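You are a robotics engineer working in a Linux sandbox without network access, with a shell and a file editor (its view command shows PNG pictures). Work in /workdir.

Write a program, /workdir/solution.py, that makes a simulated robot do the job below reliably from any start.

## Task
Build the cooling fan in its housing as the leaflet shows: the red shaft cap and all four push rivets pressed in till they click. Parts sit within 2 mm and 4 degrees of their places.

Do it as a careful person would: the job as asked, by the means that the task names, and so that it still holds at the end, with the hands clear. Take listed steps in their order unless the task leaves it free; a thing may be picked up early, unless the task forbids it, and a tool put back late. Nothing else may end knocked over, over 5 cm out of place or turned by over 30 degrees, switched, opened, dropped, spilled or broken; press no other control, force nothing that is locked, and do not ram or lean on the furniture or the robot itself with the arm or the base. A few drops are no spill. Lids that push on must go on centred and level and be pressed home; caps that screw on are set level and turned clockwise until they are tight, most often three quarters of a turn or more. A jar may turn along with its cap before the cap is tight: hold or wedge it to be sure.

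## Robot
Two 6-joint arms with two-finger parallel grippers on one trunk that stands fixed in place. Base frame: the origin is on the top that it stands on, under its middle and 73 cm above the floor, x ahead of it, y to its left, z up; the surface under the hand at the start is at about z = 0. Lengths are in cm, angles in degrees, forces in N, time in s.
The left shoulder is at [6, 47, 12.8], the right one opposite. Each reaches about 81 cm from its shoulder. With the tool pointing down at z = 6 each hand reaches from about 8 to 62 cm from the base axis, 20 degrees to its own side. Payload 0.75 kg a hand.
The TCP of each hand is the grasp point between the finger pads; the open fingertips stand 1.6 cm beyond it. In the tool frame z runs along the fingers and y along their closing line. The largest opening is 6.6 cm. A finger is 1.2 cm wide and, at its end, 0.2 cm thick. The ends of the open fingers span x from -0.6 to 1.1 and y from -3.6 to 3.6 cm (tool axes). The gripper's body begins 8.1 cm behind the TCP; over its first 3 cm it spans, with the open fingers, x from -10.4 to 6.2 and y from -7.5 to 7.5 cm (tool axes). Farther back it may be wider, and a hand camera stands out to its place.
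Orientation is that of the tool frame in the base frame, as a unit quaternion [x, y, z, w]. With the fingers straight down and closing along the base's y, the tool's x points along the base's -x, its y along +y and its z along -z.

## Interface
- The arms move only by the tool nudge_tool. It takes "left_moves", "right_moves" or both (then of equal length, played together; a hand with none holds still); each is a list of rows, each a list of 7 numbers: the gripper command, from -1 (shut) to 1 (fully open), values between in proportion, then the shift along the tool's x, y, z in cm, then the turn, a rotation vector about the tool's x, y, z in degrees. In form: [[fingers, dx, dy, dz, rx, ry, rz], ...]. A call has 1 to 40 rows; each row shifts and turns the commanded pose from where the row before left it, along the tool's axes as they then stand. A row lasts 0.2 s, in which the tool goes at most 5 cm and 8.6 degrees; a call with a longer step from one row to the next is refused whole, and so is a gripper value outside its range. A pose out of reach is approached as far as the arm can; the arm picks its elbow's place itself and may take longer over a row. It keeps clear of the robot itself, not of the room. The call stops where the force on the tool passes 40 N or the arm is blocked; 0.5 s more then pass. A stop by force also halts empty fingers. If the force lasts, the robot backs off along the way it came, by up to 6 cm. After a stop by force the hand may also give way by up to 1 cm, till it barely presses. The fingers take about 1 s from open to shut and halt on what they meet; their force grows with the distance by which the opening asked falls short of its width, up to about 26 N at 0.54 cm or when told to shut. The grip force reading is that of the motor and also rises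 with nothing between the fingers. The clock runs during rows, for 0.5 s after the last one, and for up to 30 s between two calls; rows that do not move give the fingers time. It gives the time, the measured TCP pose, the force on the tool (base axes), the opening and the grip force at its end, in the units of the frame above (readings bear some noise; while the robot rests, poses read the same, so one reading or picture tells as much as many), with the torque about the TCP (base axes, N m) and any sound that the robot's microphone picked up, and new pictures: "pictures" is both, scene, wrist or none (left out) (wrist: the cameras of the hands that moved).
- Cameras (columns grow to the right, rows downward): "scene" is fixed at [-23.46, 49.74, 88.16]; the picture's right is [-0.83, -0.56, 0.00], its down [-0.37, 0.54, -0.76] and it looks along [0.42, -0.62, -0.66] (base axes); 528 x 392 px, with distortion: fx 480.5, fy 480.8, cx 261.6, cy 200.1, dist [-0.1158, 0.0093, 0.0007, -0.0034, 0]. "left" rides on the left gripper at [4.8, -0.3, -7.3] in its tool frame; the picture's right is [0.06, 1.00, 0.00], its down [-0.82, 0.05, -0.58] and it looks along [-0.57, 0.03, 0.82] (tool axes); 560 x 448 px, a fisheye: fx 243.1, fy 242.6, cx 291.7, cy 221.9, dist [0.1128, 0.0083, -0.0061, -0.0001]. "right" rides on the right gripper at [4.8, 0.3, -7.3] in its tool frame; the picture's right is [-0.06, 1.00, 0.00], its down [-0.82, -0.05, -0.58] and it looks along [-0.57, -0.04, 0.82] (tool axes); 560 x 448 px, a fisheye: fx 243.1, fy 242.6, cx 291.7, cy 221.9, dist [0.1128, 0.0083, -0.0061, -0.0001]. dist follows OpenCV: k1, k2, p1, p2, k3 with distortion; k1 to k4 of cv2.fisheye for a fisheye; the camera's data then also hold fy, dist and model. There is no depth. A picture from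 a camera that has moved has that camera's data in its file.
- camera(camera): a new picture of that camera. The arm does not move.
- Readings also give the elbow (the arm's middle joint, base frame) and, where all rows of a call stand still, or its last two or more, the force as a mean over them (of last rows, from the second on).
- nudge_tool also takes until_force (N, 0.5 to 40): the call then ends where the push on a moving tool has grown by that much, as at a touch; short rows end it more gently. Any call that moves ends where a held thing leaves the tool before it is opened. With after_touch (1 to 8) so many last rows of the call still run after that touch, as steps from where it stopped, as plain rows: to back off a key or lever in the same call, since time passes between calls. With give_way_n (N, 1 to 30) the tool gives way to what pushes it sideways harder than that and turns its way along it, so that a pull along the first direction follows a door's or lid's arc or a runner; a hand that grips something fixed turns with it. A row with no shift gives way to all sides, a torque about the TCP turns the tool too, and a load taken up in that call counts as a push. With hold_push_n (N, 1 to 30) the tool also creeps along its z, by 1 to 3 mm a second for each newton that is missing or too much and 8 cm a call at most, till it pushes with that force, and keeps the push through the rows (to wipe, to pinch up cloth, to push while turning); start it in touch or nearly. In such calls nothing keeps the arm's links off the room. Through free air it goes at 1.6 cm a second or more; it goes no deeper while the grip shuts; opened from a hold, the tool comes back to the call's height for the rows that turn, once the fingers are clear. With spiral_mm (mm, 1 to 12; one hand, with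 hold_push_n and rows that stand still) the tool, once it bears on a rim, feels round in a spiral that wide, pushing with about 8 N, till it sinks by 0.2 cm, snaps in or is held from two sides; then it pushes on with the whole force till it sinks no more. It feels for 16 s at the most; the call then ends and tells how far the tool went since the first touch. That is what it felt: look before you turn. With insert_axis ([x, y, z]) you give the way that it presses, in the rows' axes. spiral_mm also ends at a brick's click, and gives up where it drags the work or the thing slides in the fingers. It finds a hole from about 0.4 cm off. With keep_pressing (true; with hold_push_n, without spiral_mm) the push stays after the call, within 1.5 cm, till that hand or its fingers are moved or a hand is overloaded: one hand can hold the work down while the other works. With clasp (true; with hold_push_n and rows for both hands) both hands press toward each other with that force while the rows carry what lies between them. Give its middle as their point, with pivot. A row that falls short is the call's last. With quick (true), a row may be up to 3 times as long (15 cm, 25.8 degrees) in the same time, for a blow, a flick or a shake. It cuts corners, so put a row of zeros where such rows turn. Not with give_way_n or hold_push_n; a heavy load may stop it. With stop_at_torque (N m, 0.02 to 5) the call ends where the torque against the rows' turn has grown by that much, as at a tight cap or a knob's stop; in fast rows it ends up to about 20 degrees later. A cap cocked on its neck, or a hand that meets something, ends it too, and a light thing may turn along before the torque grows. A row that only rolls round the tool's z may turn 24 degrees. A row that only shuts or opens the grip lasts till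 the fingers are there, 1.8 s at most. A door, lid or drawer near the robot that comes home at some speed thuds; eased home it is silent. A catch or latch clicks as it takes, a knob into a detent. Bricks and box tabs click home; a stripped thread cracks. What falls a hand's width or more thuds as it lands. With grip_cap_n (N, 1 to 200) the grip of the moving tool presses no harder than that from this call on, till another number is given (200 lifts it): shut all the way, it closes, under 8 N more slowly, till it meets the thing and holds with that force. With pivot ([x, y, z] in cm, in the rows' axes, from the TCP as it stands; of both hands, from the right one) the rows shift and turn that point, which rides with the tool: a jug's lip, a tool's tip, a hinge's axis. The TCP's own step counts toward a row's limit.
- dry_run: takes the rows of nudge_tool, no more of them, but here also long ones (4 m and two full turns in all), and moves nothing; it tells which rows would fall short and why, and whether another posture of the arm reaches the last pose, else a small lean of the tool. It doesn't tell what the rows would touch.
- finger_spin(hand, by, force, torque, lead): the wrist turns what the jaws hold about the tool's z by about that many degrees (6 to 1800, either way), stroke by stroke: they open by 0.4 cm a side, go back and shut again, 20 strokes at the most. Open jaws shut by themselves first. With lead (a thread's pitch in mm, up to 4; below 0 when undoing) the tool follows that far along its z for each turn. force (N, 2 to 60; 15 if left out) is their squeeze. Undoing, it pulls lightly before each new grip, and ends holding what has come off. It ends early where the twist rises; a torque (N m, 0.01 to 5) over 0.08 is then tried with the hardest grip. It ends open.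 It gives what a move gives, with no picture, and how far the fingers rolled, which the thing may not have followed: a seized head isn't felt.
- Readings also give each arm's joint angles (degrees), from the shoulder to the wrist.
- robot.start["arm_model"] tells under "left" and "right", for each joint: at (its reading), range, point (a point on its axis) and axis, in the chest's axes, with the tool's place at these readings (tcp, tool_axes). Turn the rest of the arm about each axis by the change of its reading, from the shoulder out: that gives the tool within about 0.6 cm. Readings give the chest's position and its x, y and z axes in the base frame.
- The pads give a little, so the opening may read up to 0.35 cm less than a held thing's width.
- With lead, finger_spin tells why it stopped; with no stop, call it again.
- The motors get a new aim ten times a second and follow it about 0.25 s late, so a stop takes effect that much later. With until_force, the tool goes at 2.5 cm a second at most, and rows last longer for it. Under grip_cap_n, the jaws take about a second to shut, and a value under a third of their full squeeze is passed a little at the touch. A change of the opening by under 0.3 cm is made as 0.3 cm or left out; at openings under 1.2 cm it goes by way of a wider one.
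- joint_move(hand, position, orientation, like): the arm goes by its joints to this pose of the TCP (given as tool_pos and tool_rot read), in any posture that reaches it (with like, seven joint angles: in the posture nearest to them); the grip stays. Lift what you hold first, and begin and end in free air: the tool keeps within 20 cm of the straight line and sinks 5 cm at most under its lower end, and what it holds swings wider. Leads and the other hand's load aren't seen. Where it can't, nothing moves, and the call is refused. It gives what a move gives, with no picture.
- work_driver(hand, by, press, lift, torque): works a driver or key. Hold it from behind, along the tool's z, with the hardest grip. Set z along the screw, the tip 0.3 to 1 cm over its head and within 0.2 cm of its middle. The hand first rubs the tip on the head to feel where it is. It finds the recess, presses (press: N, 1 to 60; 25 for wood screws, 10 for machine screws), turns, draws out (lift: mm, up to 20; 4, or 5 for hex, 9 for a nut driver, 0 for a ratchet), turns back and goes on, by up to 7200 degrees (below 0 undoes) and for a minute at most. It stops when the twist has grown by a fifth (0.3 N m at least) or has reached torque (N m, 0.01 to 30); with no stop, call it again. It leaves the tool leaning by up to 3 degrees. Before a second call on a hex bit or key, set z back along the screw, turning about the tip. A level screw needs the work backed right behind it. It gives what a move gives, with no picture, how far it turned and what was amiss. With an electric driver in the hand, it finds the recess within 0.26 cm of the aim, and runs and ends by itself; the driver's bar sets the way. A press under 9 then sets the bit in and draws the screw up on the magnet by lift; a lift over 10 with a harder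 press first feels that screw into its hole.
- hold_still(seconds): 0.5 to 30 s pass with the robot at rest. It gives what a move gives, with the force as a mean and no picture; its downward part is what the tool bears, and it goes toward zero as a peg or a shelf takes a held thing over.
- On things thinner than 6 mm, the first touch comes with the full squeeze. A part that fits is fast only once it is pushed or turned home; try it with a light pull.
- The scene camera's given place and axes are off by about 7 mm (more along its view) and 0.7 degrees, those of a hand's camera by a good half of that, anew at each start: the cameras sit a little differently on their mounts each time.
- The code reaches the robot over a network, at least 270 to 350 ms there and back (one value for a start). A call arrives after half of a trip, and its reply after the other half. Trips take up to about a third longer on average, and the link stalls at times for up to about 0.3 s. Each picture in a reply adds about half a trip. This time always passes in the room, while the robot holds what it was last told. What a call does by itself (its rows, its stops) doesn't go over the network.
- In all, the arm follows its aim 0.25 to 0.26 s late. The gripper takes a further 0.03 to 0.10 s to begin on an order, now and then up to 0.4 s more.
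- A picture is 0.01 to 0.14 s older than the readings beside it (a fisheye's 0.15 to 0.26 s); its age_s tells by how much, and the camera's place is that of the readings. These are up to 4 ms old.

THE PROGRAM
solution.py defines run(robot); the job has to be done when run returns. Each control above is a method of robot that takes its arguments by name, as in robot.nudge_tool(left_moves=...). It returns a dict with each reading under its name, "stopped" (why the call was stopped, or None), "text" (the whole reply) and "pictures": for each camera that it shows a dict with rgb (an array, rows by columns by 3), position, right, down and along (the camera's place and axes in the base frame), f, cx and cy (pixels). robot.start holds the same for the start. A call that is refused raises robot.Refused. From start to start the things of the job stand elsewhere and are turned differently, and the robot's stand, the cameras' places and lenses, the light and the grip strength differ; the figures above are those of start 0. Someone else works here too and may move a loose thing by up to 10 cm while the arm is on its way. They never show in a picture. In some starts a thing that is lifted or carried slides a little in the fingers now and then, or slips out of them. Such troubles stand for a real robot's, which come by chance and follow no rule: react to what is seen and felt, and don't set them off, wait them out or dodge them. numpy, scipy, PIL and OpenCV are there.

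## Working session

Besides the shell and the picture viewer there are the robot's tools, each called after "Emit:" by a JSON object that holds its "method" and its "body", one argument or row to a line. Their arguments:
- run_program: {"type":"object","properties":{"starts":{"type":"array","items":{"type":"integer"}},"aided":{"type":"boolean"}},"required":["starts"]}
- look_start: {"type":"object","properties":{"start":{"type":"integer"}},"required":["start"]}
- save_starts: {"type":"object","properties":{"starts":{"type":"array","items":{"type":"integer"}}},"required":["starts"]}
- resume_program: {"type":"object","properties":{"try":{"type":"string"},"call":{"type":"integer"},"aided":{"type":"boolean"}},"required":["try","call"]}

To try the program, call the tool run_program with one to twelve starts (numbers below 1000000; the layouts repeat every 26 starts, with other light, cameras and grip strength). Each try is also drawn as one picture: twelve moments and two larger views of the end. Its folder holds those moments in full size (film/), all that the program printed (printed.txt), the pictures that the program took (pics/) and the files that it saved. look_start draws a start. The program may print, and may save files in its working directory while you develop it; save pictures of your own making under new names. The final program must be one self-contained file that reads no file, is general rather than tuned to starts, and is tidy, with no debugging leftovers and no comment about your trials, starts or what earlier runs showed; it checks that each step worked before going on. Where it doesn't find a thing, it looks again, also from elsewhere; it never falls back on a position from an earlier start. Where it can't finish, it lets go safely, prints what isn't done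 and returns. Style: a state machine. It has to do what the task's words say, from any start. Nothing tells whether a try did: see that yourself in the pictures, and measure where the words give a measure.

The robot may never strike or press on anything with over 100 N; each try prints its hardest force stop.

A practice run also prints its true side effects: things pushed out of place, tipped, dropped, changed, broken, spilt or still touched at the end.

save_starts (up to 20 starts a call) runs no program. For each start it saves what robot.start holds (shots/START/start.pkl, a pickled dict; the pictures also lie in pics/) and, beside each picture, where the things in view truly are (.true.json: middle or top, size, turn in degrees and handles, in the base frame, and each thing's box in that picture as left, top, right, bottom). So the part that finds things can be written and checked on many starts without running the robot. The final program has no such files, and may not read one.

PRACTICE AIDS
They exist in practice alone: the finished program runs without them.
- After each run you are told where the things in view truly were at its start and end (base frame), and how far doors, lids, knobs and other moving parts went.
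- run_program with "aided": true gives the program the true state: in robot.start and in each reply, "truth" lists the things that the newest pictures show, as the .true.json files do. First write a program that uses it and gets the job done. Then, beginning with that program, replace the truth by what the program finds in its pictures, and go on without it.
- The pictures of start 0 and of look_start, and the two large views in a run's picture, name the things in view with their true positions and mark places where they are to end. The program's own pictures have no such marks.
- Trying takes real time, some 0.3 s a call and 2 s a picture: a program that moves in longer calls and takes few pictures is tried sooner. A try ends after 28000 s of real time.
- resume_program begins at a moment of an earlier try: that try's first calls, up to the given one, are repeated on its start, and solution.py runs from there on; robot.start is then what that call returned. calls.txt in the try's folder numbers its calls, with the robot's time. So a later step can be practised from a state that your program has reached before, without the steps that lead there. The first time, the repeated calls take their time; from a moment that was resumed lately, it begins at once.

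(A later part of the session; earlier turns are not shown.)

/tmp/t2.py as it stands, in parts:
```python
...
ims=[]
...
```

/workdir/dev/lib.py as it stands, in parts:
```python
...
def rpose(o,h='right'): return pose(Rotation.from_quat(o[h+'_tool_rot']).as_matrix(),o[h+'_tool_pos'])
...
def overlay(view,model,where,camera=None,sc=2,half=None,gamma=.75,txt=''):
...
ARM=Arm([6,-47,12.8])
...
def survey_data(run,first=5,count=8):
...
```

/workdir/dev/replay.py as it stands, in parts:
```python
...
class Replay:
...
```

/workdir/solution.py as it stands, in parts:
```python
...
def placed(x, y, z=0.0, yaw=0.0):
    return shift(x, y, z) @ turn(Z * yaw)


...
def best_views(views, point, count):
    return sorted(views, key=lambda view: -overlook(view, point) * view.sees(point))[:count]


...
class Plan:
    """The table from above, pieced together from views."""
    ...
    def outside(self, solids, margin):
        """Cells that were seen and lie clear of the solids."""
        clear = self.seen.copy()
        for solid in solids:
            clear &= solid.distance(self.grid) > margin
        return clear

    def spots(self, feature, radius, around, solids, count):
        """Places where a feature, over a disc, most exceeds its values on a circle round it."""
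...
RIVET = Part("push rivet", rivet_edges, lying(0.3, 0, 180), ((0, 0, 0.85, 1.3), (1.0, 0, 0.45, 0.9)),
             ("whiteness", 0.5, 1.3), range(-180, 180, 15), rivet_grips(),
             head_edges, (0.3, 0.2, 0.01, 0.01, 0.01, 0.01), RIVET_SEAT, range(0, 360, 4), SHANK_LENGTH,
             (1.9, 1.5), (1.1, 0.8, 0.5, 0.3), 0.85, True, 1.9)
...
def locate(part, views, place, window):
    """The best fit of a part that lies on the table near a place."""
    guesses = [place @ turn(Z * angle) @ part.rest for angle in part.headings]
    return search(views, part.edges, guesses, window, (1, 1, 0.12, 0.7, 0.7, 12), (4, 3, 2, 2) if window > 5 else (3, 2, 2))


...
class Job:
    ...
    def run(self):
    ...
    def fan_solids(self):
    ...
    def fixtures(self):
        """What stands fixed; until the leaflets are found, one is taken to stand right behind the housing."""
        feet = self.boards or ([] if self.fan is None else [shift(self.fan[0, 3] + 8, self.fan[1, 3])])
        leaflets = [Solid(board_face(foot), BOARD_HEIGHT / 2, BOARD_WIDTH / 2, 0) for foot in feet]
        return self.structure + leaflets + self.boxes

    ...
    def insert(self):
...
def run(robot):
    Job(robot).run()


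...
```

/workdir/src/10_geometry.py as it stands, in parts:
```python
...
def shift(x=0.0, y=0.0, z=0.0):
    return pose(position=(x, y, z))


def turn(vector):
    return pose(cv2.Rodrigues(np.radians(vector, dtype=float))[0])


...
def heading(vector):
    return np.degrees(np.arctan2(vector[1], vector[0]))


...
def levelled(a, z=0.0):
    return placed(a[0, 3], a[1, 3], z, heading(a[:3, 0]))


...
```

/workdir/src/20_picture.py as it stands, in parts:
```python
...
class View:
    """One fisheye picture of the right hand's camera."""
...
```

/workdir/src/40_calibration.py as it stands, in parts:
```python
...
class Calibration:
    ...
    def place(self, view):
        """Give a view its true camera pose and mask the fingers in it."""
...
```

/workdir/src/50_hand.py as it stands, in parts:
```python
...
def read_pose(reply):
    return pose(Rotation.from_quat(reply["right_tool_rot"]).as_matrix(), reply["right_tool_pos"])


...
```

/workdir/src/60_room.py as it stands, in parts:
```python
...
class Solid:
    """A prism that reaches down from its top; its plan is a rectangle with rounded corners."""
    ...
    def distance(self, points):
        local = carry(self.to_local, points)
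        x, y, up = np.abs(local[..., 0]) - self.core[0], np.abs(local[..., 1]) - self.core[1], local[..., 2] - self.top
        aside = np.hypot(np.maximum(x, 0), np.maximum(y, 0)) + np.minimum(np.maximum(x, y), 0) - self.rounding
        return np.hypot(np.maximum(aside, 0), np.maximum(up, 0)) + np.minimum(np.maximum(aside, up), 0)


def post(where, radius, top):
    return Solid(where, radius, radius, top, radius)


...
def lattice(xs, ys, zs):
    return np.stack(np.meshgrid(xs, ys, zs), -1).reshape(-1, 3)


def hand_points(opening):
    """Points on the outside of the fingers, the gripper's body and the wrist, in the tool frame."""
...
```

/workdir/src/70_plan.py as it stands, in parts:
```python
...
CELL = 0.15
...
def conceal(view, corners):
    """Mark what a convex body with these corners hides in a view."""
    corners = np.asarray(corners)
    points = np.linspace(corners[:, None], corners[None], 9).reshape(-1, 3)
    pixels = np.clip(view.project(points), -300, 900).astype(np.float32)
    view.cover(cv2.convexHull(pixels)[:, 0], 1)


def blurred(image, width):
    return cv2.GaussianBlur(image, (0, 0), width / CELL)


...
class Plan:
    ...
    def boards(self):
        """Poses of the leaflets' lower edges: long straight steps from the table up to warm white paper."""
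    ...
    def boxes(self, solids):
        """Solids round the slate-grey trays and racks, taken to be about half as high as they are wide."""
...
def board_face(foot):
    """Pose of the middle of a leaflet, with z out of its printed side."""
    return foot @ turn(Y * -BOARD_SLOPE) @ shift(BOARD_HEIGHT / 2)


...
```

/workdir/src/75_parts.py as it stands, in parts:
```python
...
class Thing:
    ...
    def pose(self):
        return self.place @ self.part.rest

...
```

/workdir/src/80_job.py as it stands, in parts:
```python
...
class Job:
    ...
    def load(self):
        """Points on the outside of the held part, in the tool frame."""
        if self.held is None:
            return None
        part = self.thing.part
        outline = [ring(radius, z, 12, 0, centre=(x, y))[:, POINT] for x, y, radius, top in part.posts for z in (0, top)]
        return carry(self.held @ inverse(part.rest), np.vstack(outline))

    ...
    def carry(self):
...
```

```bash
cd /workdir && cut -c1-170 runs/015_start0/out.txt | head -150
```

```text
0 PREPARE  t=0
   T fan housing 29.7 -3.3 2.1 82.0 0 [0.0, 4.2]
   T fan rotor 37.2 -20.0 1.2 -90.0 0 [0.0, 2.4]
   T finger guard 31.7 -41.8 1.4 -52.0 0 [0.0, 2.7]
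   T shaft cap 10.5 -9.7 0.6 146.0 0 [0.0, 1.1]
   T push rivet 24.3 -21.1 0.7 -47.0 90 [0.0, 1.3]
   T push rivet 19.6 4.3 0.7 -92.0 90 [0.0, 1.3]
   T push rivet 39.9 -8.2 0.7 -178.0 90 [0.0, 1.3]
   T push rivet 14.9 -23.2 0.7 -159.0 90 [0.0, 1.3]
1 LEARN_FINGERS  t=1
  go 3 [64.  4. 84.  0. 97.  0.] cost 0.00/0.00 miss [ 0.04 -0.01  0.1 ]
  fingers True [ 0.21 -0.32 -0.28  0.06 -0.42  0.11]
11 SURVEY  t=17
  fan (array([30.16, -2.5 ]), -5)
36 CIRCLE  t=56
  solve 9 1.6 [ 0.   -0.45  0.63  0.16  0.21  3.43] [29.41 -3.21]
65 MAP  t=144
  found rotor ['36.9 -19.9 10 0.81']
  found finger guard ['31.3 -41.8 37 0.79']
  found shaft cap ['10.2 -9.5 0 0.66']
  found push rivet ['40.0 -8.2 -178 0.94', '23.7 -20.7 -48 0.93', '15.0 -22.9 -159 0.90', '19.4 4.9 -94 0.66']
  boards ['47.1 34.6 0', '46.6 -22.6 -0'] boxes ['60.7 -56.2 0.8 1.3', '57.0 -47.7 2.2 5.1', '38.4 53.8 1.1 1.6', '31.1 53.9 1.0 1.4', '25.3 9.7 1.1 1.1', '30.5 36.8 11.6
65 CHOOSE  t=144
65 APPROACH rotor t=144
  go 68 [41. 17. 99. -0. 63. 42.] cost 0.14/0.14 miss [ 0.08  0.11 -0.12]
  search 69 rotor_edges 145 0.87 at [ 36.96 -19.86   0.  ] d [ 0.1   0.03 -0.04 -0.06 -0.44  0.26]
69 GRASP rotor t=153
  settled 1 [-0.02  0.03 -0.08] [ 0.19 -0.19 -0.44]
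  settled 1 [-0.01 -0.01 -0.06] [ 0.08 -0.19  0.01]
  grip 73 4.08 25.7
  held 75 ['122 0.89', '122 0.89'] [-0.01  0.03 -0.01 -0.04 -0.7  -0.24] w 4.08
   T fan rotor 37.2 -19.9 4.1 -90.0 0 [2.9, 5.3]
75 CARRY rotor t=163
  go 77 [61. 31. 69.  0. 80. 37.] cost 0.12/0.12 miss [-0.   -0.16 -0.18]
   T fan rotor 29.7 -3.5 7.7 -65.0 1 [6.4, 9.0]
77 ALIGN rotor t=167
  held 78 ['113 0.82', '113 0.82'] [ 0.   -0.   -0.   -0.05  0.05 -0.04] w 4.08
  fit_fan 78 43 0.90 [-0.01 -0.02 -0.01  0.02 -0.01  0.01]
  settled 3 [ 0.04 -0.03 -0.13] [-0.21  0.34 -0.39]
  held 82 ['103 0.75', '103 0.75'] [ 0.    0.   -0.    0.05  0.01 -0.05] w 4.08
  fit_fan 82 64 0.90 [ 0.01 -0.01 -0.01  0.03 -0.08 -0.08]
  settled 1 [-0.03 -0.    0.08] [-0.19  0.54 -0.38]
   T fan rotor 29.7 -3.3 5.9 -65.0 1 [4.6, 7.2]
83 INSERT rotor t=175
  lower 84 3.10 [ 0.06 -0.01  3.23] [2.9, 6.5, 0.0]
  lower 85 2.70 [0.03 0.07 2.9 ] [0.1, -0.5, 3.6]
  lower 86 2.20 [0.02 0.01 2.06] [0.0, 1.4, 0.7]
  lower 87 1.00 [-0.03  0.02  1.06] [-0.5, 0.1, 2.1]
  lower 88 0.40 [-0.03  0.03  0.24] [0.8, 1.6, 1.8]
  lower 89 0.00 [-0.01  0.04  0.  ] [-0.6, 0.1, 2.9]
  lower 90 -0.25 [-0.01  0.05  0.  ] [0.9, 2.4, 9.8]
   T fan rotor 29.7 -3.3 2.2 -65.0 0 [1.0, 3.5]
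90 RELEASE rotor t=184
92 CHECK rotor t=188
  fit_fan 93 167 0.79 [ 0.02  0.03  0.04 -0.01 -0.09  0.07]
  search 93 rotor_edges 90 0.55 at [29.34 -3.24  1.1 ] d [-0.08 -0.02  0.1  -0.98  0.63 -4.63]
93 CHOOSE rotor t=189
93 APPROACH shaft cap t=189
  go 96 [ 74.  13. 111.  19.  58.  75.] cost 1.39/1.39 miss [ 0.12  0.06 -0.08]
  search 97 cap_edges 42 0.95 at [10.19 -9.58 -0.08] d [-0.03 -0.04 -0.06 -0.13 -0.31 -0.01]
97 GRASP shaft cap t=196
  settled 2 [0.04 0.01 0.08] [-0.09  0.09 -0.55]
  settled 1 [ 0.05  0.02 -0.  ] [ 0.25 -0.08  0.32]
  grip 102 1.52 25.8
  held 104 ['19 1.00', '19 1.00'] [-0.06  0.02  0.07  0.   -1.33  0.  ] w 1.52
   T shaft cap 10.6 -9.6 3.8 145.0 0 [3.3, 4.4]
104 CARRY shaft cap t=206
  go 106 [54. 33. 70. 17. 81. 70.] cost 0.20/0.20 miss [-0.18 -0.2   0.32]
   T shaft cap 29.6 -3.5 7.6 137.0 1 [7.0, 8.2]
106 ALIGN shaft cap t=210
  held 107 ['19 1.00', '19 1.00'] [ 0.02 -0.   -0.04  0.02  0.63  0.01] w 1.52
  fit_fan 107 128 1.00 [-0.01  0.    0.02 -0.   -0.11 -0.06]
  settled 4 [-0.03 -0.04  0.09] [-0.25  0.14  0.52]
  held 112 ['19 1.00', '19 1.00'] [ 0.01  0.01 -0.01  0.03  0.18  0.01] w 1.52
  fit_fan 112 121 0.99 [-0.01  0.    0.   -0.03 -0.1   0.05]
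  settled 3 [ 0.03 -0.02  0.1 ] [-0.27  0.1   0.12]
   T shaft cap 29.7 -3.3 5.4 137.0 0 [4.8, 5.9]
115 INSERT shaft cap t=222
  lower 116 0.70 [ 0.01 -0.05  0.55] [0.4, 1.3, 2.5]
  lower 117 0.35 [0.06 0.08 0.42] [-4.5, -6.2, -0.6]
  lower 118 0.10 [ 0.03 -0.01  0.2 ] [1.1, 2.7, -0.1]
   T shaft cap 29.7 -3.3 4.4 137.0 0 [3.9, 5.0]
118 PRESS shaft cap t=226
  bear 3 [ 0.02 -0.11 -0.11] [-2.2, -1.9, 3.8]
  bear 6 [ 0.   -0.08 -0.23] [-1.2, 2.1, 8.9] heard: snap
  bear 0 [-0.03 -0.16 -0.22] [0.5, 1.3, 0.7]
   T shaft cap 29.7 -3.4 4.0 137.0 0 [3.5, 4.6]
121 RELEASE shaft cap t=232
123 CHECK shaft cap t=235
  fit_fan 124 129 0.99 [-0.08 -0.14  0.03 -0.01 -0.1  -0.2 ]
  search 124 cap_edges 46 1.00 at [29.3  -3.34  3.63] d [-0.03  0.01  0.08 -0.25 -1.06 -0.  ]
124 CHOOSE shaft cap t=236
124 APPROACH finger guard t=236
  go 127 [ 11.  -8. 132.  -0.  55.  31.] cost 0.27/0.27 miss [ 0.21  0.17 -0.03]
  search 128 guard_edges 229 0.91 at [ 31.36 -41.73  -0.04] d [ 0.04  0.04 -0.05 -0.03 -0.39 -0.04]
128 GRASP finger guard t=244
  settled 1 [-0.03 -0.04 -0.28] [ 0.2  -0.09 -0.03]
  settled 3 [-0.06  0.   -0.1 ] [ 0.42 -0.13 -0.15]
  grip 134 3.2 26.3
  held 136 ['124 0.63', '125 0.63'] [-0.02  0.02  0.02 -1.1  -0.6   0.27] w 3.2
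   T finger guard 31.6 -41.9 4.4 -52.0 0 [3.0, 5.8]
136 CARRY finger guard t=256
  go 138 [62. 30. 69. -0. 81. 37.] cost 0.25/0.25 miss [-0.08 -0.13  0.51]
   T finger guard 29.6 -3.5 8.8 -8.0 1 [7.3, 10.2]
138 ALIGN finger guard t=262
  held 139 ['144 0.73', '144 0.73'] [ 0.    0.   -0.01  0.08  0.19  0.01] w 3.2
  fit_fan 139 18 1.00 [ 0.05 -0.01  0.01  0.   -0.01  0.04]
  settled 2 [-0.   -0.06  0.12] [ 0.43 -0.35  0.19]
  held 142 ['152 0.77', '152 0.77'] [ 0.   -0.    0.01  0.44  0.07 -0.04] w 3.2
  fit_fan 142 16 1.00 [-0.    0.02  0.01 -0.01 -0.01 -0.  ]
  settled 5 [ 0.01  0.01 -0.15] [-0.31 -0.63  0.01]
   T finger guard 29.7 -3.4 6.1 -8.0 1 [4.6, 7.6]
147 INSERT finger guard t=274
  lower 148 0.90 [ 0.08 -0.02  0.98] [-0.7, -0.9, 0.4]
  lower 149 0.60 [0.09 0.02 0.71] [-1.3, -0.4, 0.5]
  lower 150 0.30 [0.06 0.01 0.47] [1.4, 1.6, 3.0]
  lower 151 0.00 [0.04 0.01 0.11] [-0.1, -0.2, 0.6]
  lower 152 -0.30 [ 0.01  0.02 -0.08] [-0.9, 0.5, 4.3]
   T finger guard 29.7 -3.4 4.9 -8.0 0 [3.5, 6.2]
152 RELEASE finger guard t=281
154 CHECK finger guard t=284
  fit_fan 155 66 0.41 [ 0.01  0.   -0.   -0.05 -0.05 -0.02]
  search 155 guard_edges 209 0.86 at [29.42 -3.32  3.41] d [ 0.04  0.03 -0.07  0.18 -0.34  0.1 ]
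155 CHOOSE finger guard t=286
155 APPROACH push rivet t=286
  go 158 [52. 33. 76. -9. 64. 50.] cost 0.25/0.25 miss [0.07 0.11 0.26]
  search 159 rivet_edges 57 0.81 at [39.72 -8.11  0.73] d [ 0.01  0.06  0.07 -0.01  0.16 -0.11]
159 GRASP push rivet t=292
  settled 1 [ 0.03 -0.02  0.12] [ 0.17 -0.19  0.31]
  settled 3 [ 0.04 -0.06  0.01] [-0.17  0.02  0.16]
  grip 165 1.2 26.1
   T push rivet 39.9 -8.1 3.7 -95.0 90 [3.0, 4.3]
166 SET_DOWN push rivet t=303
  go 168 [ 52.  18. 104. -10.  62. 114.] cost 0.51/0.51 miss [ 0.06 -0.02  0.01]
  lower 169 0.40 [0.15 0.01 0.37] [1.9, 1.0, 2.2]
  lower 170 0.10 [0.09 0.07 0.05] [-0.6, -0.3, 2.1]
  lower 171 -0.10 [0.1  0.06 0.04] [-0.2, 0.2, 6.8]
   T push rivet 32.1 -17.6 0.7 -149.0 90 [-0.3, 1.6]
173 CHOOSE push rivet t=316
173 APPROACH push rivet t=316
  go 176 [ 48.  15. 106.  -1.  59. 105.] cost 0.17/0.17 miss [0.13 0.1  0.04]
  search 177 rivet_edges 66 0.94 at [ 31.87 -17.61   0.71] d [-0.09  0.06  0.02  0.13  0.08 -0.1 ]
  go 180 [  22.   24.  113.   59.   69. -138.] cost 0.00/0.00 miss [-0.04  0.2  -0.07]
   T push rivet 21.7 -29.2 0.7 -144.0 90 [-0.1, 1.4]
180 GRASP push rivet t=332
  settled 2 [-0.02 -0.02 -0.08] [-0.05 -0.36  0.02]
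  settled 2 [-0.07  0.   -0.05] [ 0.02 -0.23 -0.01]
  grip 186 1.2 26.1
   T push rivet 32.0 -17.5 3.7 -150.0 90 [2.8, 4.6]
187 CARRY push rivet t=342
```

View /workdir/runs/015_start0/film.png

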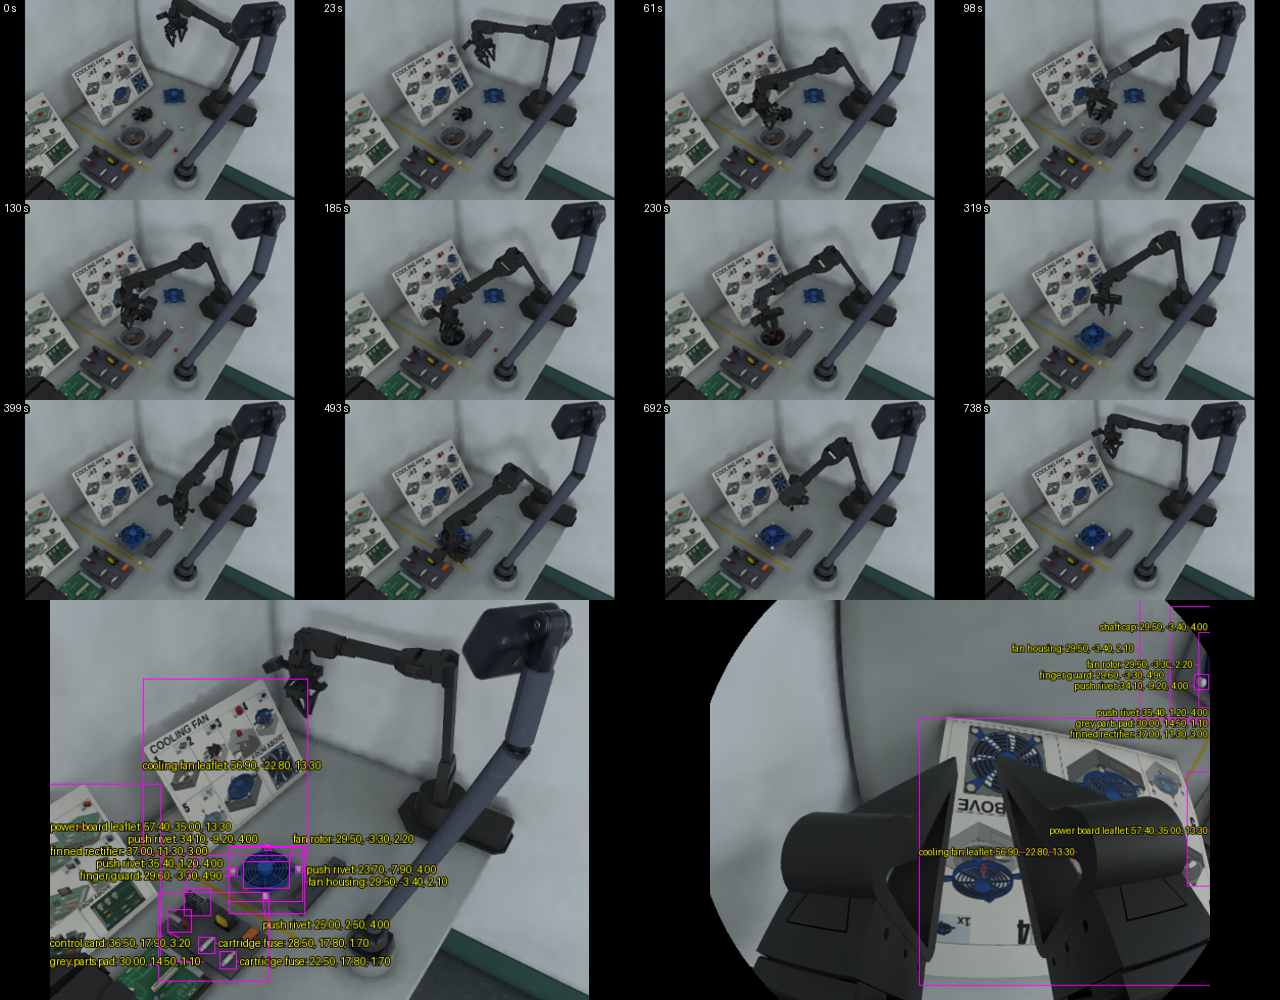

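```bash
cd /workdir && grep boards runs/015_start0/out.txt | cut -c1-600; sed -n '150,400p' runs/015_start0/out.txt | grep -v "settled\|CHOOSE\|RELEASE\|  go \|GRASP\|grip" | cut -c1-130 | head -120; python - <<'E'
import pickle
log=pickle.load(open('runs/015_start0/log.pkl','rb'))
for i in range(172,183):
    n,k,o=log[i]; print(i,n,o.get('t'),o.get('right_tool_pos'),[t['centre'] for t in o.get('truth') or [] if t['name']=='push rivet'])
E
```

```text
  boards ['47.1 34.6 0', '46.6 -22.6 -0'] boxes ['60.7 -56.2 0.8 1.3', '57.0 -47.7 2.2 5.1', '38.4 53.8 1.1 1.6', '31.1 53.9 1.0 1.4', '25.3 9.7 1.1 1.1', '30.5 36.8 11.6 7.9', '30.0 14.7 6.5 10.5', '18.7 -8.9 9.1 2.0']
  boards ['47.1 34.6 0', '46.6 -22.6 -0'] boxes ['59.5 10.3 2.2 2.4', '38.2 53.8 1.1 1.5', '31.0 53.9 1.0 1.4', '30.5 37.4 11.8 7.9', '30.0 14.8 6.5 10.5', '18.6 -8.9 9.2 1.9']
187 CARRY push rivet t=342
   T push rivet 35.9 0.8 7.5 -116.0 0 [6.5, 8.6]
189 ALIGN push rivet t=350
  held 190 ['17 0.71', '17 0.71'] [ 0.01 -0.03  0.01 -0.    0.   -0.  ] w 1.2
  fit_fan 190 73 0.84 [-0.04  0.13 -0.01 -0.12  0.09  0.06]
  held 196 ['16 0.67', '16 0.67'] [-0.01 -0.01 -0.01  0.    0.    0.  ] w 1.2
  fit_fan 196 64 0.81 [ 0.03 -0.   -0.05 -0.05  0.02 -0.03]
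   T push rivet 35.7 1.2 5.5 -116.0 0 [4.4, 6.5]
197 INSERT push rivet t=361
  lower 198 1.10 [0.03 0.07 1.14] [0.4, 0.7, 1.6]
  lower 199 0.80 [0.09 0.05 0.92] [-1.0, 0.6, 3.6]
  lower 200 0.50 [0.11 0.09 0.88] [-1.2, -0.3, 6.3]
  lower 201 0.30 [0.08 0.11 0.66] [1.3, 2.2, 2.4]
   T push rivet 35.7 1.3 4.6 -116.0 0 [3.6, 5.7]
201 PRESS push rivet t=366
  bear 3 [-0.08 -0.04  0.1 ] [1.1, 1.6, 3.9]
  bear 6 [-0.09 -0.03  0.09] [3.0, 2.9, 7.8]
  bear 9 [-0.14 -0.04  0.08] [5.3, 5.3, 10.3]
  bear 12 [-0.24 -0.14  0.02] [5.3, 4.9, 13.1]
  bear 15 [-0.34 -0.18 -0.06] [3.5, 5.0, 15.3] heard: snap
  bear 0 [-0.2  -0.21 -0.06] [-0.5, 0.1, 0.3]
   T push rivet 35.5 1.0 4.0 -117.0 1 [2.9, 5.0]
209 CHECK push rivet t=381
  fit_fan 210 92 0.74 [-0.06 -0.08 -0.03 -0.07  0.06 -0.07]
  search 210 head_edges 20 0.83 at [35.22  1.1   4.29] d [-0.04 -0.02  0.24  0.09  0.1  -0.  ]
210 APPROACH push rivet t=382
  search 214 rivet_edges 27 0.39 at [ 23.83 -20.99   0.65] d [-0.09 -0.09 -0.    0.03  0.04 15.43]
214 APPROACH push rivet t=390
  search 218 rivet_edges 59 0.84 at [ 14.71 -23.06   0.73] d [-0.04 -0.09  0.09 -0.1   0.26  0.02]
   T push rivet 14.9 -23.1 3.8 -76.0 90 [3.1, 4.4]
223 SET_DOWN push rivet t=408
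  lower 226 0.40 [0.02 0.   0.37] [0.5, 0.8, 2.1]
  lower 227 0.10 [ 0.01 -0.02  0.1 ] [-0.4, 0.2, 1.9]
  lower 228 -0.10 [ 0.    0.04 -0.  ] [1.0, 1.1, 7.2]
   T push rivet 25.9 -18.0 0.7 -110.0 90 [-0.1, 1.4]
230 APPROACH push rivet t=421
  search 234 rivet_edges 60 0.86 at [ 25.74 -17.93   0.7 ] d [ 0.02 -0.07  0.06  0.02  0.06 -0.36]
   T push rivet 26.0 -17.9 3.6 -110.0 90 [2.8, 4.4]
242 CARRY push rivet t=444
   T push rivet 25.3 2.5 7.6 -37.0 1 [6.5, 8.7]
245 ALIGN push rivet t=456
  held 246 ['23 0.96', '23 0.96'] [ 0.    0.03  0.    0.   -0.    0.  ] w 1.2
  fit_fan 246 77 0.90 [-0.05 -0.11 -0.01 -0.18 -0.08  0.13]
  held 248 ['21 0.88', '21 0.88'] [-0.   -0.01 -0.   -0.   -0.   -0.  ] w 1.2
  fit_fan 248 61 0.80 [ 0.02 -0.02 -0.02 -0.1  -0.04 -0.01]
   T push rivet 25.2 2.5 5.5 -37.0 0 [4.5, 6.6]
249 INSERT push rivet t=461
  lower 250 1.10 [-0.01  0.03  1.02] [0.2, 1.6, 2.0]
  lower 251 0.80 [-0.02  0.02  0.76] [0.8, 0.3, 2.4]
  lower 252 0.50 [0.03 0.02 0.45] [0.0, 0.4, 2.1]
  lower 253 0.30 [-0.08 -0.04  0.11] [-4.1, -6.5, 0.3]
   T push rivet 25.1 2.4 4.1 -37.0 0 [3.1, 5.2]
253 PRESS push rivet t=466
  bear 3 [-0.01 -0.03  0.06] [-1.5, -1.9, 6.4]
  bear 6 [ 0.02 -0.05  0.04] [-2.1, -0.3, 11.1]
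  bear 9 [ 0.07 -0.09 -0.05] [0.6, 4.1, 13.5] heard: snap
  bear 0 [-0.01  0.05 -0.01] [-0.5, -2.5, -0.4]
259 CHECK push rivet t=478
  fit_fan 260 91 0.72 [-0.06  0.06 -0.02 -0.23 -0.11 -0.41]
  search 260 head_edges 16 0.67 at [24.77  2.62  4.17] d [-0.04  0.01  0.12 -0.03  0.04  0.  ]
260 APPROACH push rivet t=479
  search 264 rivet_edges 59 0.87 at [19.35  4.46  0.76] d [-0.04 -0.13  0.09 -0.1   0.    1.6 ]
   T push rivet 19.6 4.2 3.5 172.0 90 [2.8, 4.2]
269 SET_DOWN push rivet t=497
  lower 272 0.40 [-0.06  0.03  0.35] [0.0, 0.9, 1.9]
  lower 273 0.10 [-0.07  0.03  0.08] [1.0, 0.4, 4.7]
  lower 274 -0.10 [0.05 0.1  0.07] [-2.8, -4.7, 5.7]
   T push rivet 26.0 -17.6 0.7 71.0 90 [-0.1, 1.4]
276 APPROACH push rivet t=511
  search 280 rivet_edges 62 0.89 at [ 25.84 -17.56   0.73] d [ 0.07  0.23  0.01  0.03  0.08 -0.57]
   T push rivet 26.2 -17.5 3.6 71.0 90 [2.8, 4.4]
288 CARRY push rivet t=535
   T push rivet 34.1 -9.6 7.3 121.0 1 [6.2, 8.4]
290 ALIGN push rivet t=541
  held 291 ['16 0.67', '16 0.67'] [ 0.08  0.09  0.06  0.   -0.    0.  ] w 1.2
  fit_fan 291 62 0.70 [ 0.15  0.15 -0.06 -0.09 -0.06 -0.03]
  held 294 ['16 0.67', '15 0.62'] [ 0.01 -0.09  0.01 -0.   -0.   -0.  ] w 1.2
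  fit_fan 294 61 0.78 [ 0.01 -0.   -0.08 -0.03 -0.04 -0.03]
   T push rivet 34.1 -9.3 5.2 121.0 1 [4.1, 6.2]
295 INSERT push rivet t=548
  lower 296 1.10 [0.02 0.05 1.13] [-4.3, -8.1, 1.3]
  lower 297 0.80 [-0.04 -0.03  0.82] [-0.1, 2.5, 4.2]
  lower 298 0.50 [-0.01 -0.04  0.5 ] [0.2, 0.8, 3.0]
  lower 299 0.30 [ 0.   -0.05  0.37] [-2.2, -1.2, 3.6]
   T push rivet 34.1 -9.3 4.1 120.0 1 [3.0, 5.2]
299 PRESS push rivet t=553
  bear 3 [-0.   -0.03  0.34] [0.7, 1.2, 10.7]
  bear 6 [-0.06 -0.02  0.24] [0.4, -0.5, 14.1] heard: snap
  bear 0 [ 0.02 -0.03  0.24] [-2.4, -1.4, 2.6]
304 CHECK push rivet t=563
  fit_fan 305 89 0.70 [ 0.06  0.02 -0.08 -0.02 -0.03  0.81]
  search 305 head_edges 16 0.67 at [33.86 -9.18  4.19] d [-0.03 -0.05  0.14  0.05  0.01 -0.  ]
305 SURVEY  t=564
  fan (array([29.36, -3.28]), -8)
330 CIRCLE  t=605
  search 333 guarded_edges 219 0.79 at [29.38 -3.26 -0.09] d [ 0.02  0.02 -0.09  0.06 -0.26 -0.02]
  search 340 guarded_edges 221 0.79 at [29.38 -3.34 -0.07] d [-0.01 -0.02 -0.07 -0.4  -0.09 -0.02]
  search 343 guarded_edges 170 0.69 at [29.39 -3.27 -0.03] d [ 0.01  0.07 -0.03  0.09  0.32 -0.07]
343 MAP  t=646
  found rotor []
  found finger guard []
  found shaft cap []
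  found push rivet ['21.1 -28.8 -53 0.89']
  boards ['47.1 34.6 0', '46.6 -22.6 -0'] boxes ['59.5 10.3 2.2 2.4', '38.2 53.8 1.1 1.5', '31.0 53.9 1.0 1.4', '30.5 37.4 11.8 7.
343 APPROACH push rivet t=646
  search 347 rivet_edges 62 0.89 at [ 21.42 -29.     0.73] d [ 0.1   0.    0.08 -0.06 -0.04 -0.48]
   T push rivet 21.9 -29.1 3.7 -147.0 90 [2.9, 4.5]
355 SET_DOWN push rivet t=667
  lower 358 0.40 [-0.02  0.    0.36] [1.1, 0.4, 2.7]
  lower 359 0.10 [-0.01  0.01  0.07] [0.5, 0.7, 3.8]
  lower 360 -0.10 [0.02 0.02 0.04] [-0.2, -0.3, 11.2]
   T push rivet 32.5 -30.5 0.7 -170.0 90 [-0.1, 1.4]
362 APPROACH push rivet t=678
  search 366 rivet_edges 68 0.97 at [ 32.18 -30.24   0.78] d [ 0.11  0.03  0.08 -0.17 -0.03  0.38]
   T push rivet 32.7 -30.5 3.5 -175.0 89 [2.7, 4.2]
374 CARRY push rivet t=702
   T push rivet 23.7 -7.8 7.4 141.0 1 [6.3, 8.5]
376 ALIGN push rivet t=708
  held 377 ['20 0.83', '20 0.83'] [ 0.08  0.02  0.06  0.   -0.    0.  ] w 1.2
  fit_fan 377 91 0.85 [-0.03 -0.06 -0.09 -0.03 -0.02  0.09]
172 nudge_tool 313.4 [32.49, -17.81, 1.77] [[24.3, -21.1, 0.7], [19.6, 4.3, 0.7], [32.1, -17.6, 0.7], [14.9, -23.2, 0.7]]
173 nudge_tool 315.7 [32.5, -17.74, 4.91] [[24.3, -21.1, 0.7], [19.6, 4.3, 0.7], [32.1, -17.6, 0.7], [14.9, -23.2, 0.7]]
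174 nudge_tool 317.1 [32.52, -17.71, 4.95] [[24.3, -21.1, 0.7], [19.6, 4.3, 0.7], [32.1, -17.6, 0.7], [14.9, -23.2, 0.7]]
175 dry_run None None [[24.3, -21.1, 0.7], [19.6, 4.3, 0.7], [32.1, -17.6, 0.7], [14.9, -23.2, 0.7]]
176 nudge_tool 319.1 [32.77, -17.97, 4.85] [[24.3, -21.1, 0.7], [19.6, 4.3, 0.7], [32.1, -17.6, 0.7], [14.9, -23.2, 0.7]]
177 nudge_tool 320.2 [32.77, -17.97, 4.85] [[24.3, -21.1, 0.7], [19.6, 4.3, 0.7], [32.1, -17.6, 0.7], [14.9, -23.2, 0.7]]
178 dry_run None None [[24.3, -21.1, 0.7], [19.6, 4.3, 0.7], [32.1, -17.6, 0.7], [14.9, -23.2, 0.7]]
179 nudge_tool 329.8 [32.64, -18.77, 6.71] [[21.7, -29.2, 0.7], [19.6, 4.3, 0.7], [32.1, -17.6, 0.7], [14.9, -23.2, 0.7]]
180 nudge_tool 331.5 [32.9, -18.64, 3.61] [[21.7, -29.2, 0.7], [19.6, 4.3, 0.7], [32.1, -17.6, 0.7], [14.9, -23.2, 0.7]]
181 nudge_tool 332.8 [32.89, -18.77, 3.07] [[21.7, -29.2, 0.7], [19.6, 4.3, 0.7], [32.1, -17.6, 0.7], [14.9, -23.2, 0.7]]
182 nudge_tool 334.1 [32.91, -18.86, 3.0] [[21.7, -29.2, 0.7], [19.6, 4.3, 0.7], [32.1, -17.6, 0.7], [14.9, -23.2, 0.7]]
```

```bash
cd /workdir && python - <<'E'
exec(open('/workdir/dev/lib.py').read())
log=pickle.load(open('runs/015_start0/log.pkl','rb'))
T=rpose(log[177][2]); S=[post(shift(24.3,-21.1),1.1,1.3)]; out=[]
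for r in log[179][1]['right_moves']:
    T=T@pose(turn(r[4:])[:3,:3],r[1:4]); P=carry(T,hand_points(2.2)); out.append((S[0].distance(P).min(),P[:,2].min()))
print(np.array(out).min(0), log[179][2]['text'][-200:])
E
grep -v "settled\|CHOOSE\|RELEASE\|  go \|GRASP\|grip\|lower\|bear\|held\|fit_fan" runs/015_start5/out.txt | cut -c1-170 | head -150 | grep -A3 -B3 "found\|TROUB" | head -70
```

```text
[4.65 2.74] .6]
right_elbow: [20.52, -40.9, 39.01]
right joints allow a turn about the tool's z of: [300.0, -40.0]
chest position: [0.0, -0.0, 12.8]
chest axes: [[1.0, 0.0, 0.0], [0.0, 1.0, 0.0], [0.0, 0.0, 1.0]]
36 CIRCLE  t=54
  solve 9 1.5 [-0.    0.    0.21 -2.78  1.27  1.82] [35.75 -3.89]
65 MAP  t=128
  found rotor ['31.2 -18.5 12 0.91']
  found finger guard ['32.6 -41.8 15 0.90']
  found shaft cap ['24.3 2.5 0 0.85']
  found push rivet ['11.9 -6.4 -4 0.83', '14.9 -10.6 -48 0.81', '11.9 -29.0 -11 0.77']
  boards ['47.2 -22.6 -1', '47.9 34.0 -1'] boxes ['59.9 10.2 1.6 2.0', '36.0 53.3 1.6 5.2', '25.3 9.1 1.3 1.3', '31.3 36.6 11.1 7.9', '30.5 14.0 6.6 10.4', '19.1 -9.5 9.2
65 APPROACH rotor t=128
  search 69 rotor_edges 140 0.88 at [ 31.2  -18.47  -0.08] d [ 0.04 -0.02 -0.02  0.05 -0.37 -0.07]
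--
333 CIRCLE  t=574
  search 339 guarded_edges 176 0.70 at [35.49 -3.78 -0.04] d [-0.05  0.04 -0.04  0.03  0.16 -0.03]
347 MAP  t=614
  found rotor []
  found finger guard []
  found shaft cap []
  found push rivet []
  boards ['47.2 -22.6 -1', '47.9 34.0 -1'] boxes ['59.9 9.7 2.3 2.0', '31.7 40.4 15.2 8.3', '30.7 13.6 7.3 10.7', '19.1 -9.5 9.2 1.9']
347 SURVEY  t=614
  fan (array([35.53, -3.84]), 3)
--
  search 379 guarded_edges 174 0.69 at [35.52 -3.86 -0.05] d [-0.02 -0.07 -0.05  0.01  0.03  0.12]
  search 386 guarded_edges 180 0.71 at [35.47 -3.8  -0.04] d [-0.03  0.07 -0.04  0.04  0.18  0.08]
386 MAP  t=692
  found rotor []
  found finger guard []
  found shaft cap []
  found push rivet ['29.4 19.5 -75 0.54']
  boards ['47.2 -22.6 -1', '47.9 34.0 -1'] boxes ['59.3 9.6 2.4 2.6', '40.5 -11.7 1.1 1.1', '36.0 53.3 1.6 5.2', '31.3 36.8 11.1 7.9', '30.7 13.6 7.0 10.6', '19.1 -9.4 9.
386 APPROACH push rivet t=692
  !! TROUBLE 386 there is no room to take the push rivet | width 6.6 | []
386 RECOVER push rivet t=692
387 SURVEY push rivet t=694
  fan (array([35.52, -3.84]), 3)
--
  search 418 guarded_edges 167 0.67 at [35.46 -3.8  -0.03] d [-0.08  0.01 -0.03  0.06  0.2  -0.03]
  search 421 guarded_edges 217 0.78 at [35.49 -3.84 -0.09] d [ 0.03 -0.04 -0.09 -0.18  0.05 -0.02]
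425 MAP push rivet t=770
  found rotor []
  found finger guard []
  found shaft cap []
  found push rivet ['22.7 20.2 -109 0.57']
  boards ['47.2 -22.6 -1', '47.9 34.0 -1'] boxes ['58.9 10.0 2.0 3.1', '39.3 53.3 1.6 1.6', '32.1 53.5 1.3 1.3', '31.7 36.9 11.2 7.3', '30.6 13.7 7.0 10.8', '19.0 -9.5 9.
```

```bash
cd /workdir && cat > dev/rp.py <<'E'
"""replay a run with the solution it used up to a call; gives the Job"""
import sys,os; sys.path.insert(0,'/workdir/dev')
os.environ.setdefault('OMP_NUM_THREADS','1'); os.environ.setdefault('OPENBLAS_NUM_THREADS','1')
from replay import *
def job_at(run,until,src=None):
    code=open(src or f'/workdir/runs/{run}/solution.py').read().split('# ---- development only')[0]
    import types; m=types.ModuleType('sol'); sys.modules['sol']=m; exec(compile(code,'sol','exec'),m.__dict__); m.print=lambda *a:None
    r=Replay(run,until); j=m.Job(r)
    try: j.run()
    except End: pass
    return j,r
E
ls runs/015_start5; mkdir -p builds; cp solution.py builds/015.py; cat > /tmp/e1.py <<'E'
exec(open('/workdir/dev/lib.py').read())
from rp import job_at
j,r=job_at('015_start5',65,'/workdir/builds/015.py'); print(r.n,len(j.views))
P=Plan(j.views,ARM.shoulder)
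im=cv2.cvtColor(np.clip(np.exp(P.whiteness)*160,0,255).astype(np.uint8),cv2.COLOR_GRAY2BGR); im[~P.outside(j.fixtures()+j.fan_solids(),0)&P.seen,2]=255
sp=P.spots(P.whiteness,.5,1.3,j.fixtures()+j.fan_solids(),12); print(np.array(sp))
p=np.array([4.4,-13.3,.6]); ims=[]
for v in best_views(j.views,p,4):
    f=locate(RIVET,[v],placed(*p[:2]),5); ims.append(overlay(v,rivet_edges,f.pose,sc=4,half=24,txt='%d %.2f'%(f.matched,f.share)))
top=np.hstack(ims); im=im[::-1,::-1]; w=max(top.shape[1],im.shape[1])
cv2.imwrite('/tmp/a.png',np.vstack([np.pad(a,((0,0),(0,w-a.shape[1]),(0,0))) for a in (top,im)]))
E
python /tmp/e1.py
```

```text
calls.txt
film
film.png
log.pkl
out.txt
pics
printed.txt
solution.py
66 17
[[ 32.85 -15.15]
 [ 34.95 -17.4 ]
 [ 28.65  20.7 ]
 [ 25.65   3.3 ]
 [ 11.55 -28.8 ]
 [ 14.7  -10.5 ]
 [ 11.7   -6.15]
 [ 30.3  -20.85]
 [ 29.4  -14.85]
 [ 28.95 -42.9 ]
 [ 31.5  -12.15]
 [ 29.85 -40.05]]
```

View /tmp/a.png

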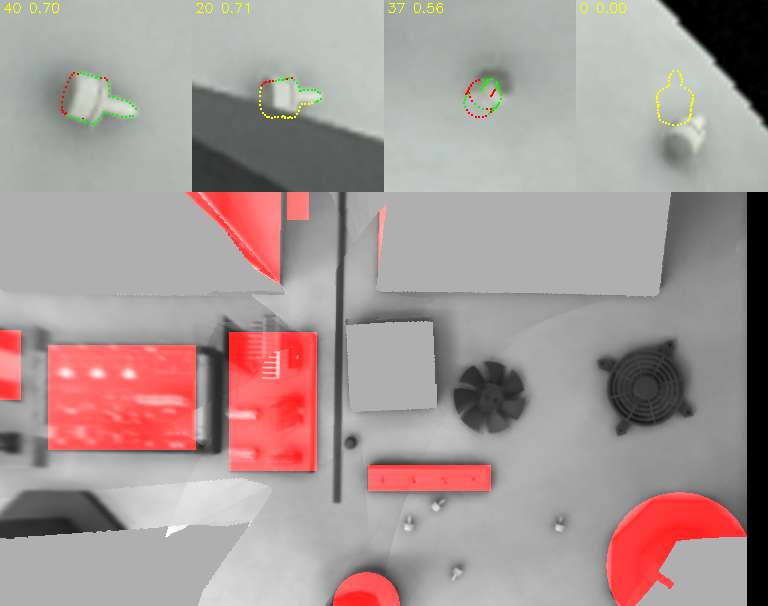

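```bash
cd /workdir && cat > /tmp/e2.py <<'E'
exec(open('/workdir/dev/lib.py').read())
from rp import job_at
def truth_of(r,j):
    T={}
    for n,k,o in r.log[:r.n]:
        for t in o.get('truth') or []: T[(t['name'],tuple(t['centre']))]=t
    h=[t for t in T.values() if t['name']=='fan housing'][-1]; S=ARM.shoulder[:2]
    a=heading(j.fan[:2,3]-S)-heading(np.array(h['centre'][:2])-S); to=shift(*S,0)@turn(Z*a)@shift(*-S,0)
    return [(t['name'],to@placed(*t['centre'],t['yaw']),t) for t in T.values()]
sets=[]
for run in ('014_start1','014_start6','014_start13','014_start24'):
    c,views,T=survey_data(run); sets.append((run,views[5:],T))
for run in ('015_start0','015_start5'):
    j,r=job_at(run,64); sets.append((run,[j.calibration.place(v) for v in j.views],truth_of(r,j)))
slim=[(run,[(dict(rgb=v.rgb,f=v.focal[0],fy=v.focal[1],cx=v.centre[0],cy=v.centre[1],dist=v.distortion,right=v.read_pose[:3,0],down=v.read_pose[:3,1],along=v.read_pose[:3,2],position=v.read_pose[:3,3]),v.opening,v.camera,v.hidden) for v in views],T) for run,views,T in sets]
pickle.dump(slim,open('/tmp/sets.pkl','wb'))
E
python /tmp/e2.py; cat > /tmp/e3.py <<'E'
exec(open('/workdir/dev/lib.py').read())
for run,vs,T in pickle.load(open('/tmp/sets.pkl','rb')):
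    views=[]
    for p,o,c,h in vs: v=View(p,o); v.camera=c; v.hidden=h; views.append(v)
    g=lambda n:[levelled(w) for m,w,t in T if m==n]; H=g('fan housing')[0]; B=Plan(views,ARM.shoulder).boards()
    for v in views:
        conceal(v,carry(H,lattice([-6.2,6.2],[-6.2,6.2],[0,3.8])))
        for b in B: conceal(v,carry(board_face(b),lattice([-14.8,14.8],[-21,21],[0])))
    P=Plan(views,ARM.shoulder); S=[Solid(board_face(b),14.8,21,0) for b in B]+[post(np.eye(4),5,100),post(shift(6,-47),11,10),Solid(H,6.2,6.2,3.8),post(g('fan rotor')[0],5.4,2),post(g('finger guard')[0],5.7,2)]; S+=P.boxes(S+[post(g('finger guard')[0],8.4,2)])
    R=[carry(w,[-.44,0,0])[:2] for w in g('push rivet')]
    for size in (1.5,1.9):
        disc=cv2.getStructuringElement(cv2.MORPH_ELLIPSE,(int(size/CELL)|1,)*2)
        hat=cv2.morphologyEx(blurred(P.whiteness,.12),cv2.MORPH_TOPHAT,disc)
        sp=P.spots(hat,.5,1.3,S,40); print(run,size,[(int(np.argmin([np.linalg.norm(s-r) for s in sp])),round(min(np.linalg.norm(s-r) for s in sp),1)) for r in R],len(sp))
    sp=P.spots(P.whiteness,.5,1.3,S,40); print(run,'old',[(int(np.argmin([np.linalg.norm(s-r) for s in sp])),round(min(np.linalg.norm(s-r) for s in sp),1)) for r in R],len(sp))
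E
python /tmp/e3.py 2>&1 | sed 's/np.float64//g'
```

```text
014_start1 1.5 [(4, (0.2)), (3, (0.5)), (1, (0.6)), (0, (0.3))] 37
014_start1 1.9 [(4, (0.2)), (3, (0.5)), (2, (0.4)), (0, (0.3))] 40
014_start1 old [(5, (0.0)), (3, (0.5)), (2, (0.6)), (1, (0.4))] 28
014_start6 1.5 [(4, (0.3)), (3, (0.2)), (0, (0.5)), (1, (0.6))] 36
014_start6 1.9 [(4, (0.3)), (3, (0.2)), (0, (0.7)), (2, (0.6))] 40
014_start6 old [(7, (0.3)), (4, (0.1)), (1, (0.5)), (2, (0.6))] 38
014_start13 1.5 [(2, (0.6)), (3, (0.3)), (0, (0.4)), (1, (0.4))] 33
014_start13 1.9 [(2, (0.6)), (3, (0.3)), (0, (0.4)), (1, (0.4))] 36
014_start13 old [(1, (0.7)), (4, (0.3)), (0, (0.3)), (2, (0.4))] 27
014_start24 1.5 [(2, (0.2)), (0, (0.5)), (4, (0.4)), (1, (0.6))] 26
014_start24 1.9 [(3, (0.2)), (0, (0.5)), (4, (0.4)), (1, (0.6))] 34
014_start24 old [(2, (0.2)), (0, (0.4)), (3, (0.3)), (1, (0.4))] 19
015_start0 1.5 [(2, (0.3)), (3, (0.5)), (5, (0.3)), (1, (0.4))] 34
015_start0 1.9 [(3, (0.5)), (1, (0.4)), (5, (0.3)), (2, (0.4))] 36
015_start0 old [(1, (0.3)), (3, (0.6)), (9, (0.4)), (2, (0.4))] 23
015_start5 1.5 [(4, (0.6)), (3, (0.4)), (2, (0.5)), (1, (0.8))] 27
015_start5 1.9 [(4, (0.6)), (3, (0.3)), (2, (0.5)), (1, (0.8))] 29
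015_start5 old [(4, (0.5)), (12, (0.4)), (3, (0.5)), (2, (0.8))] 30
```

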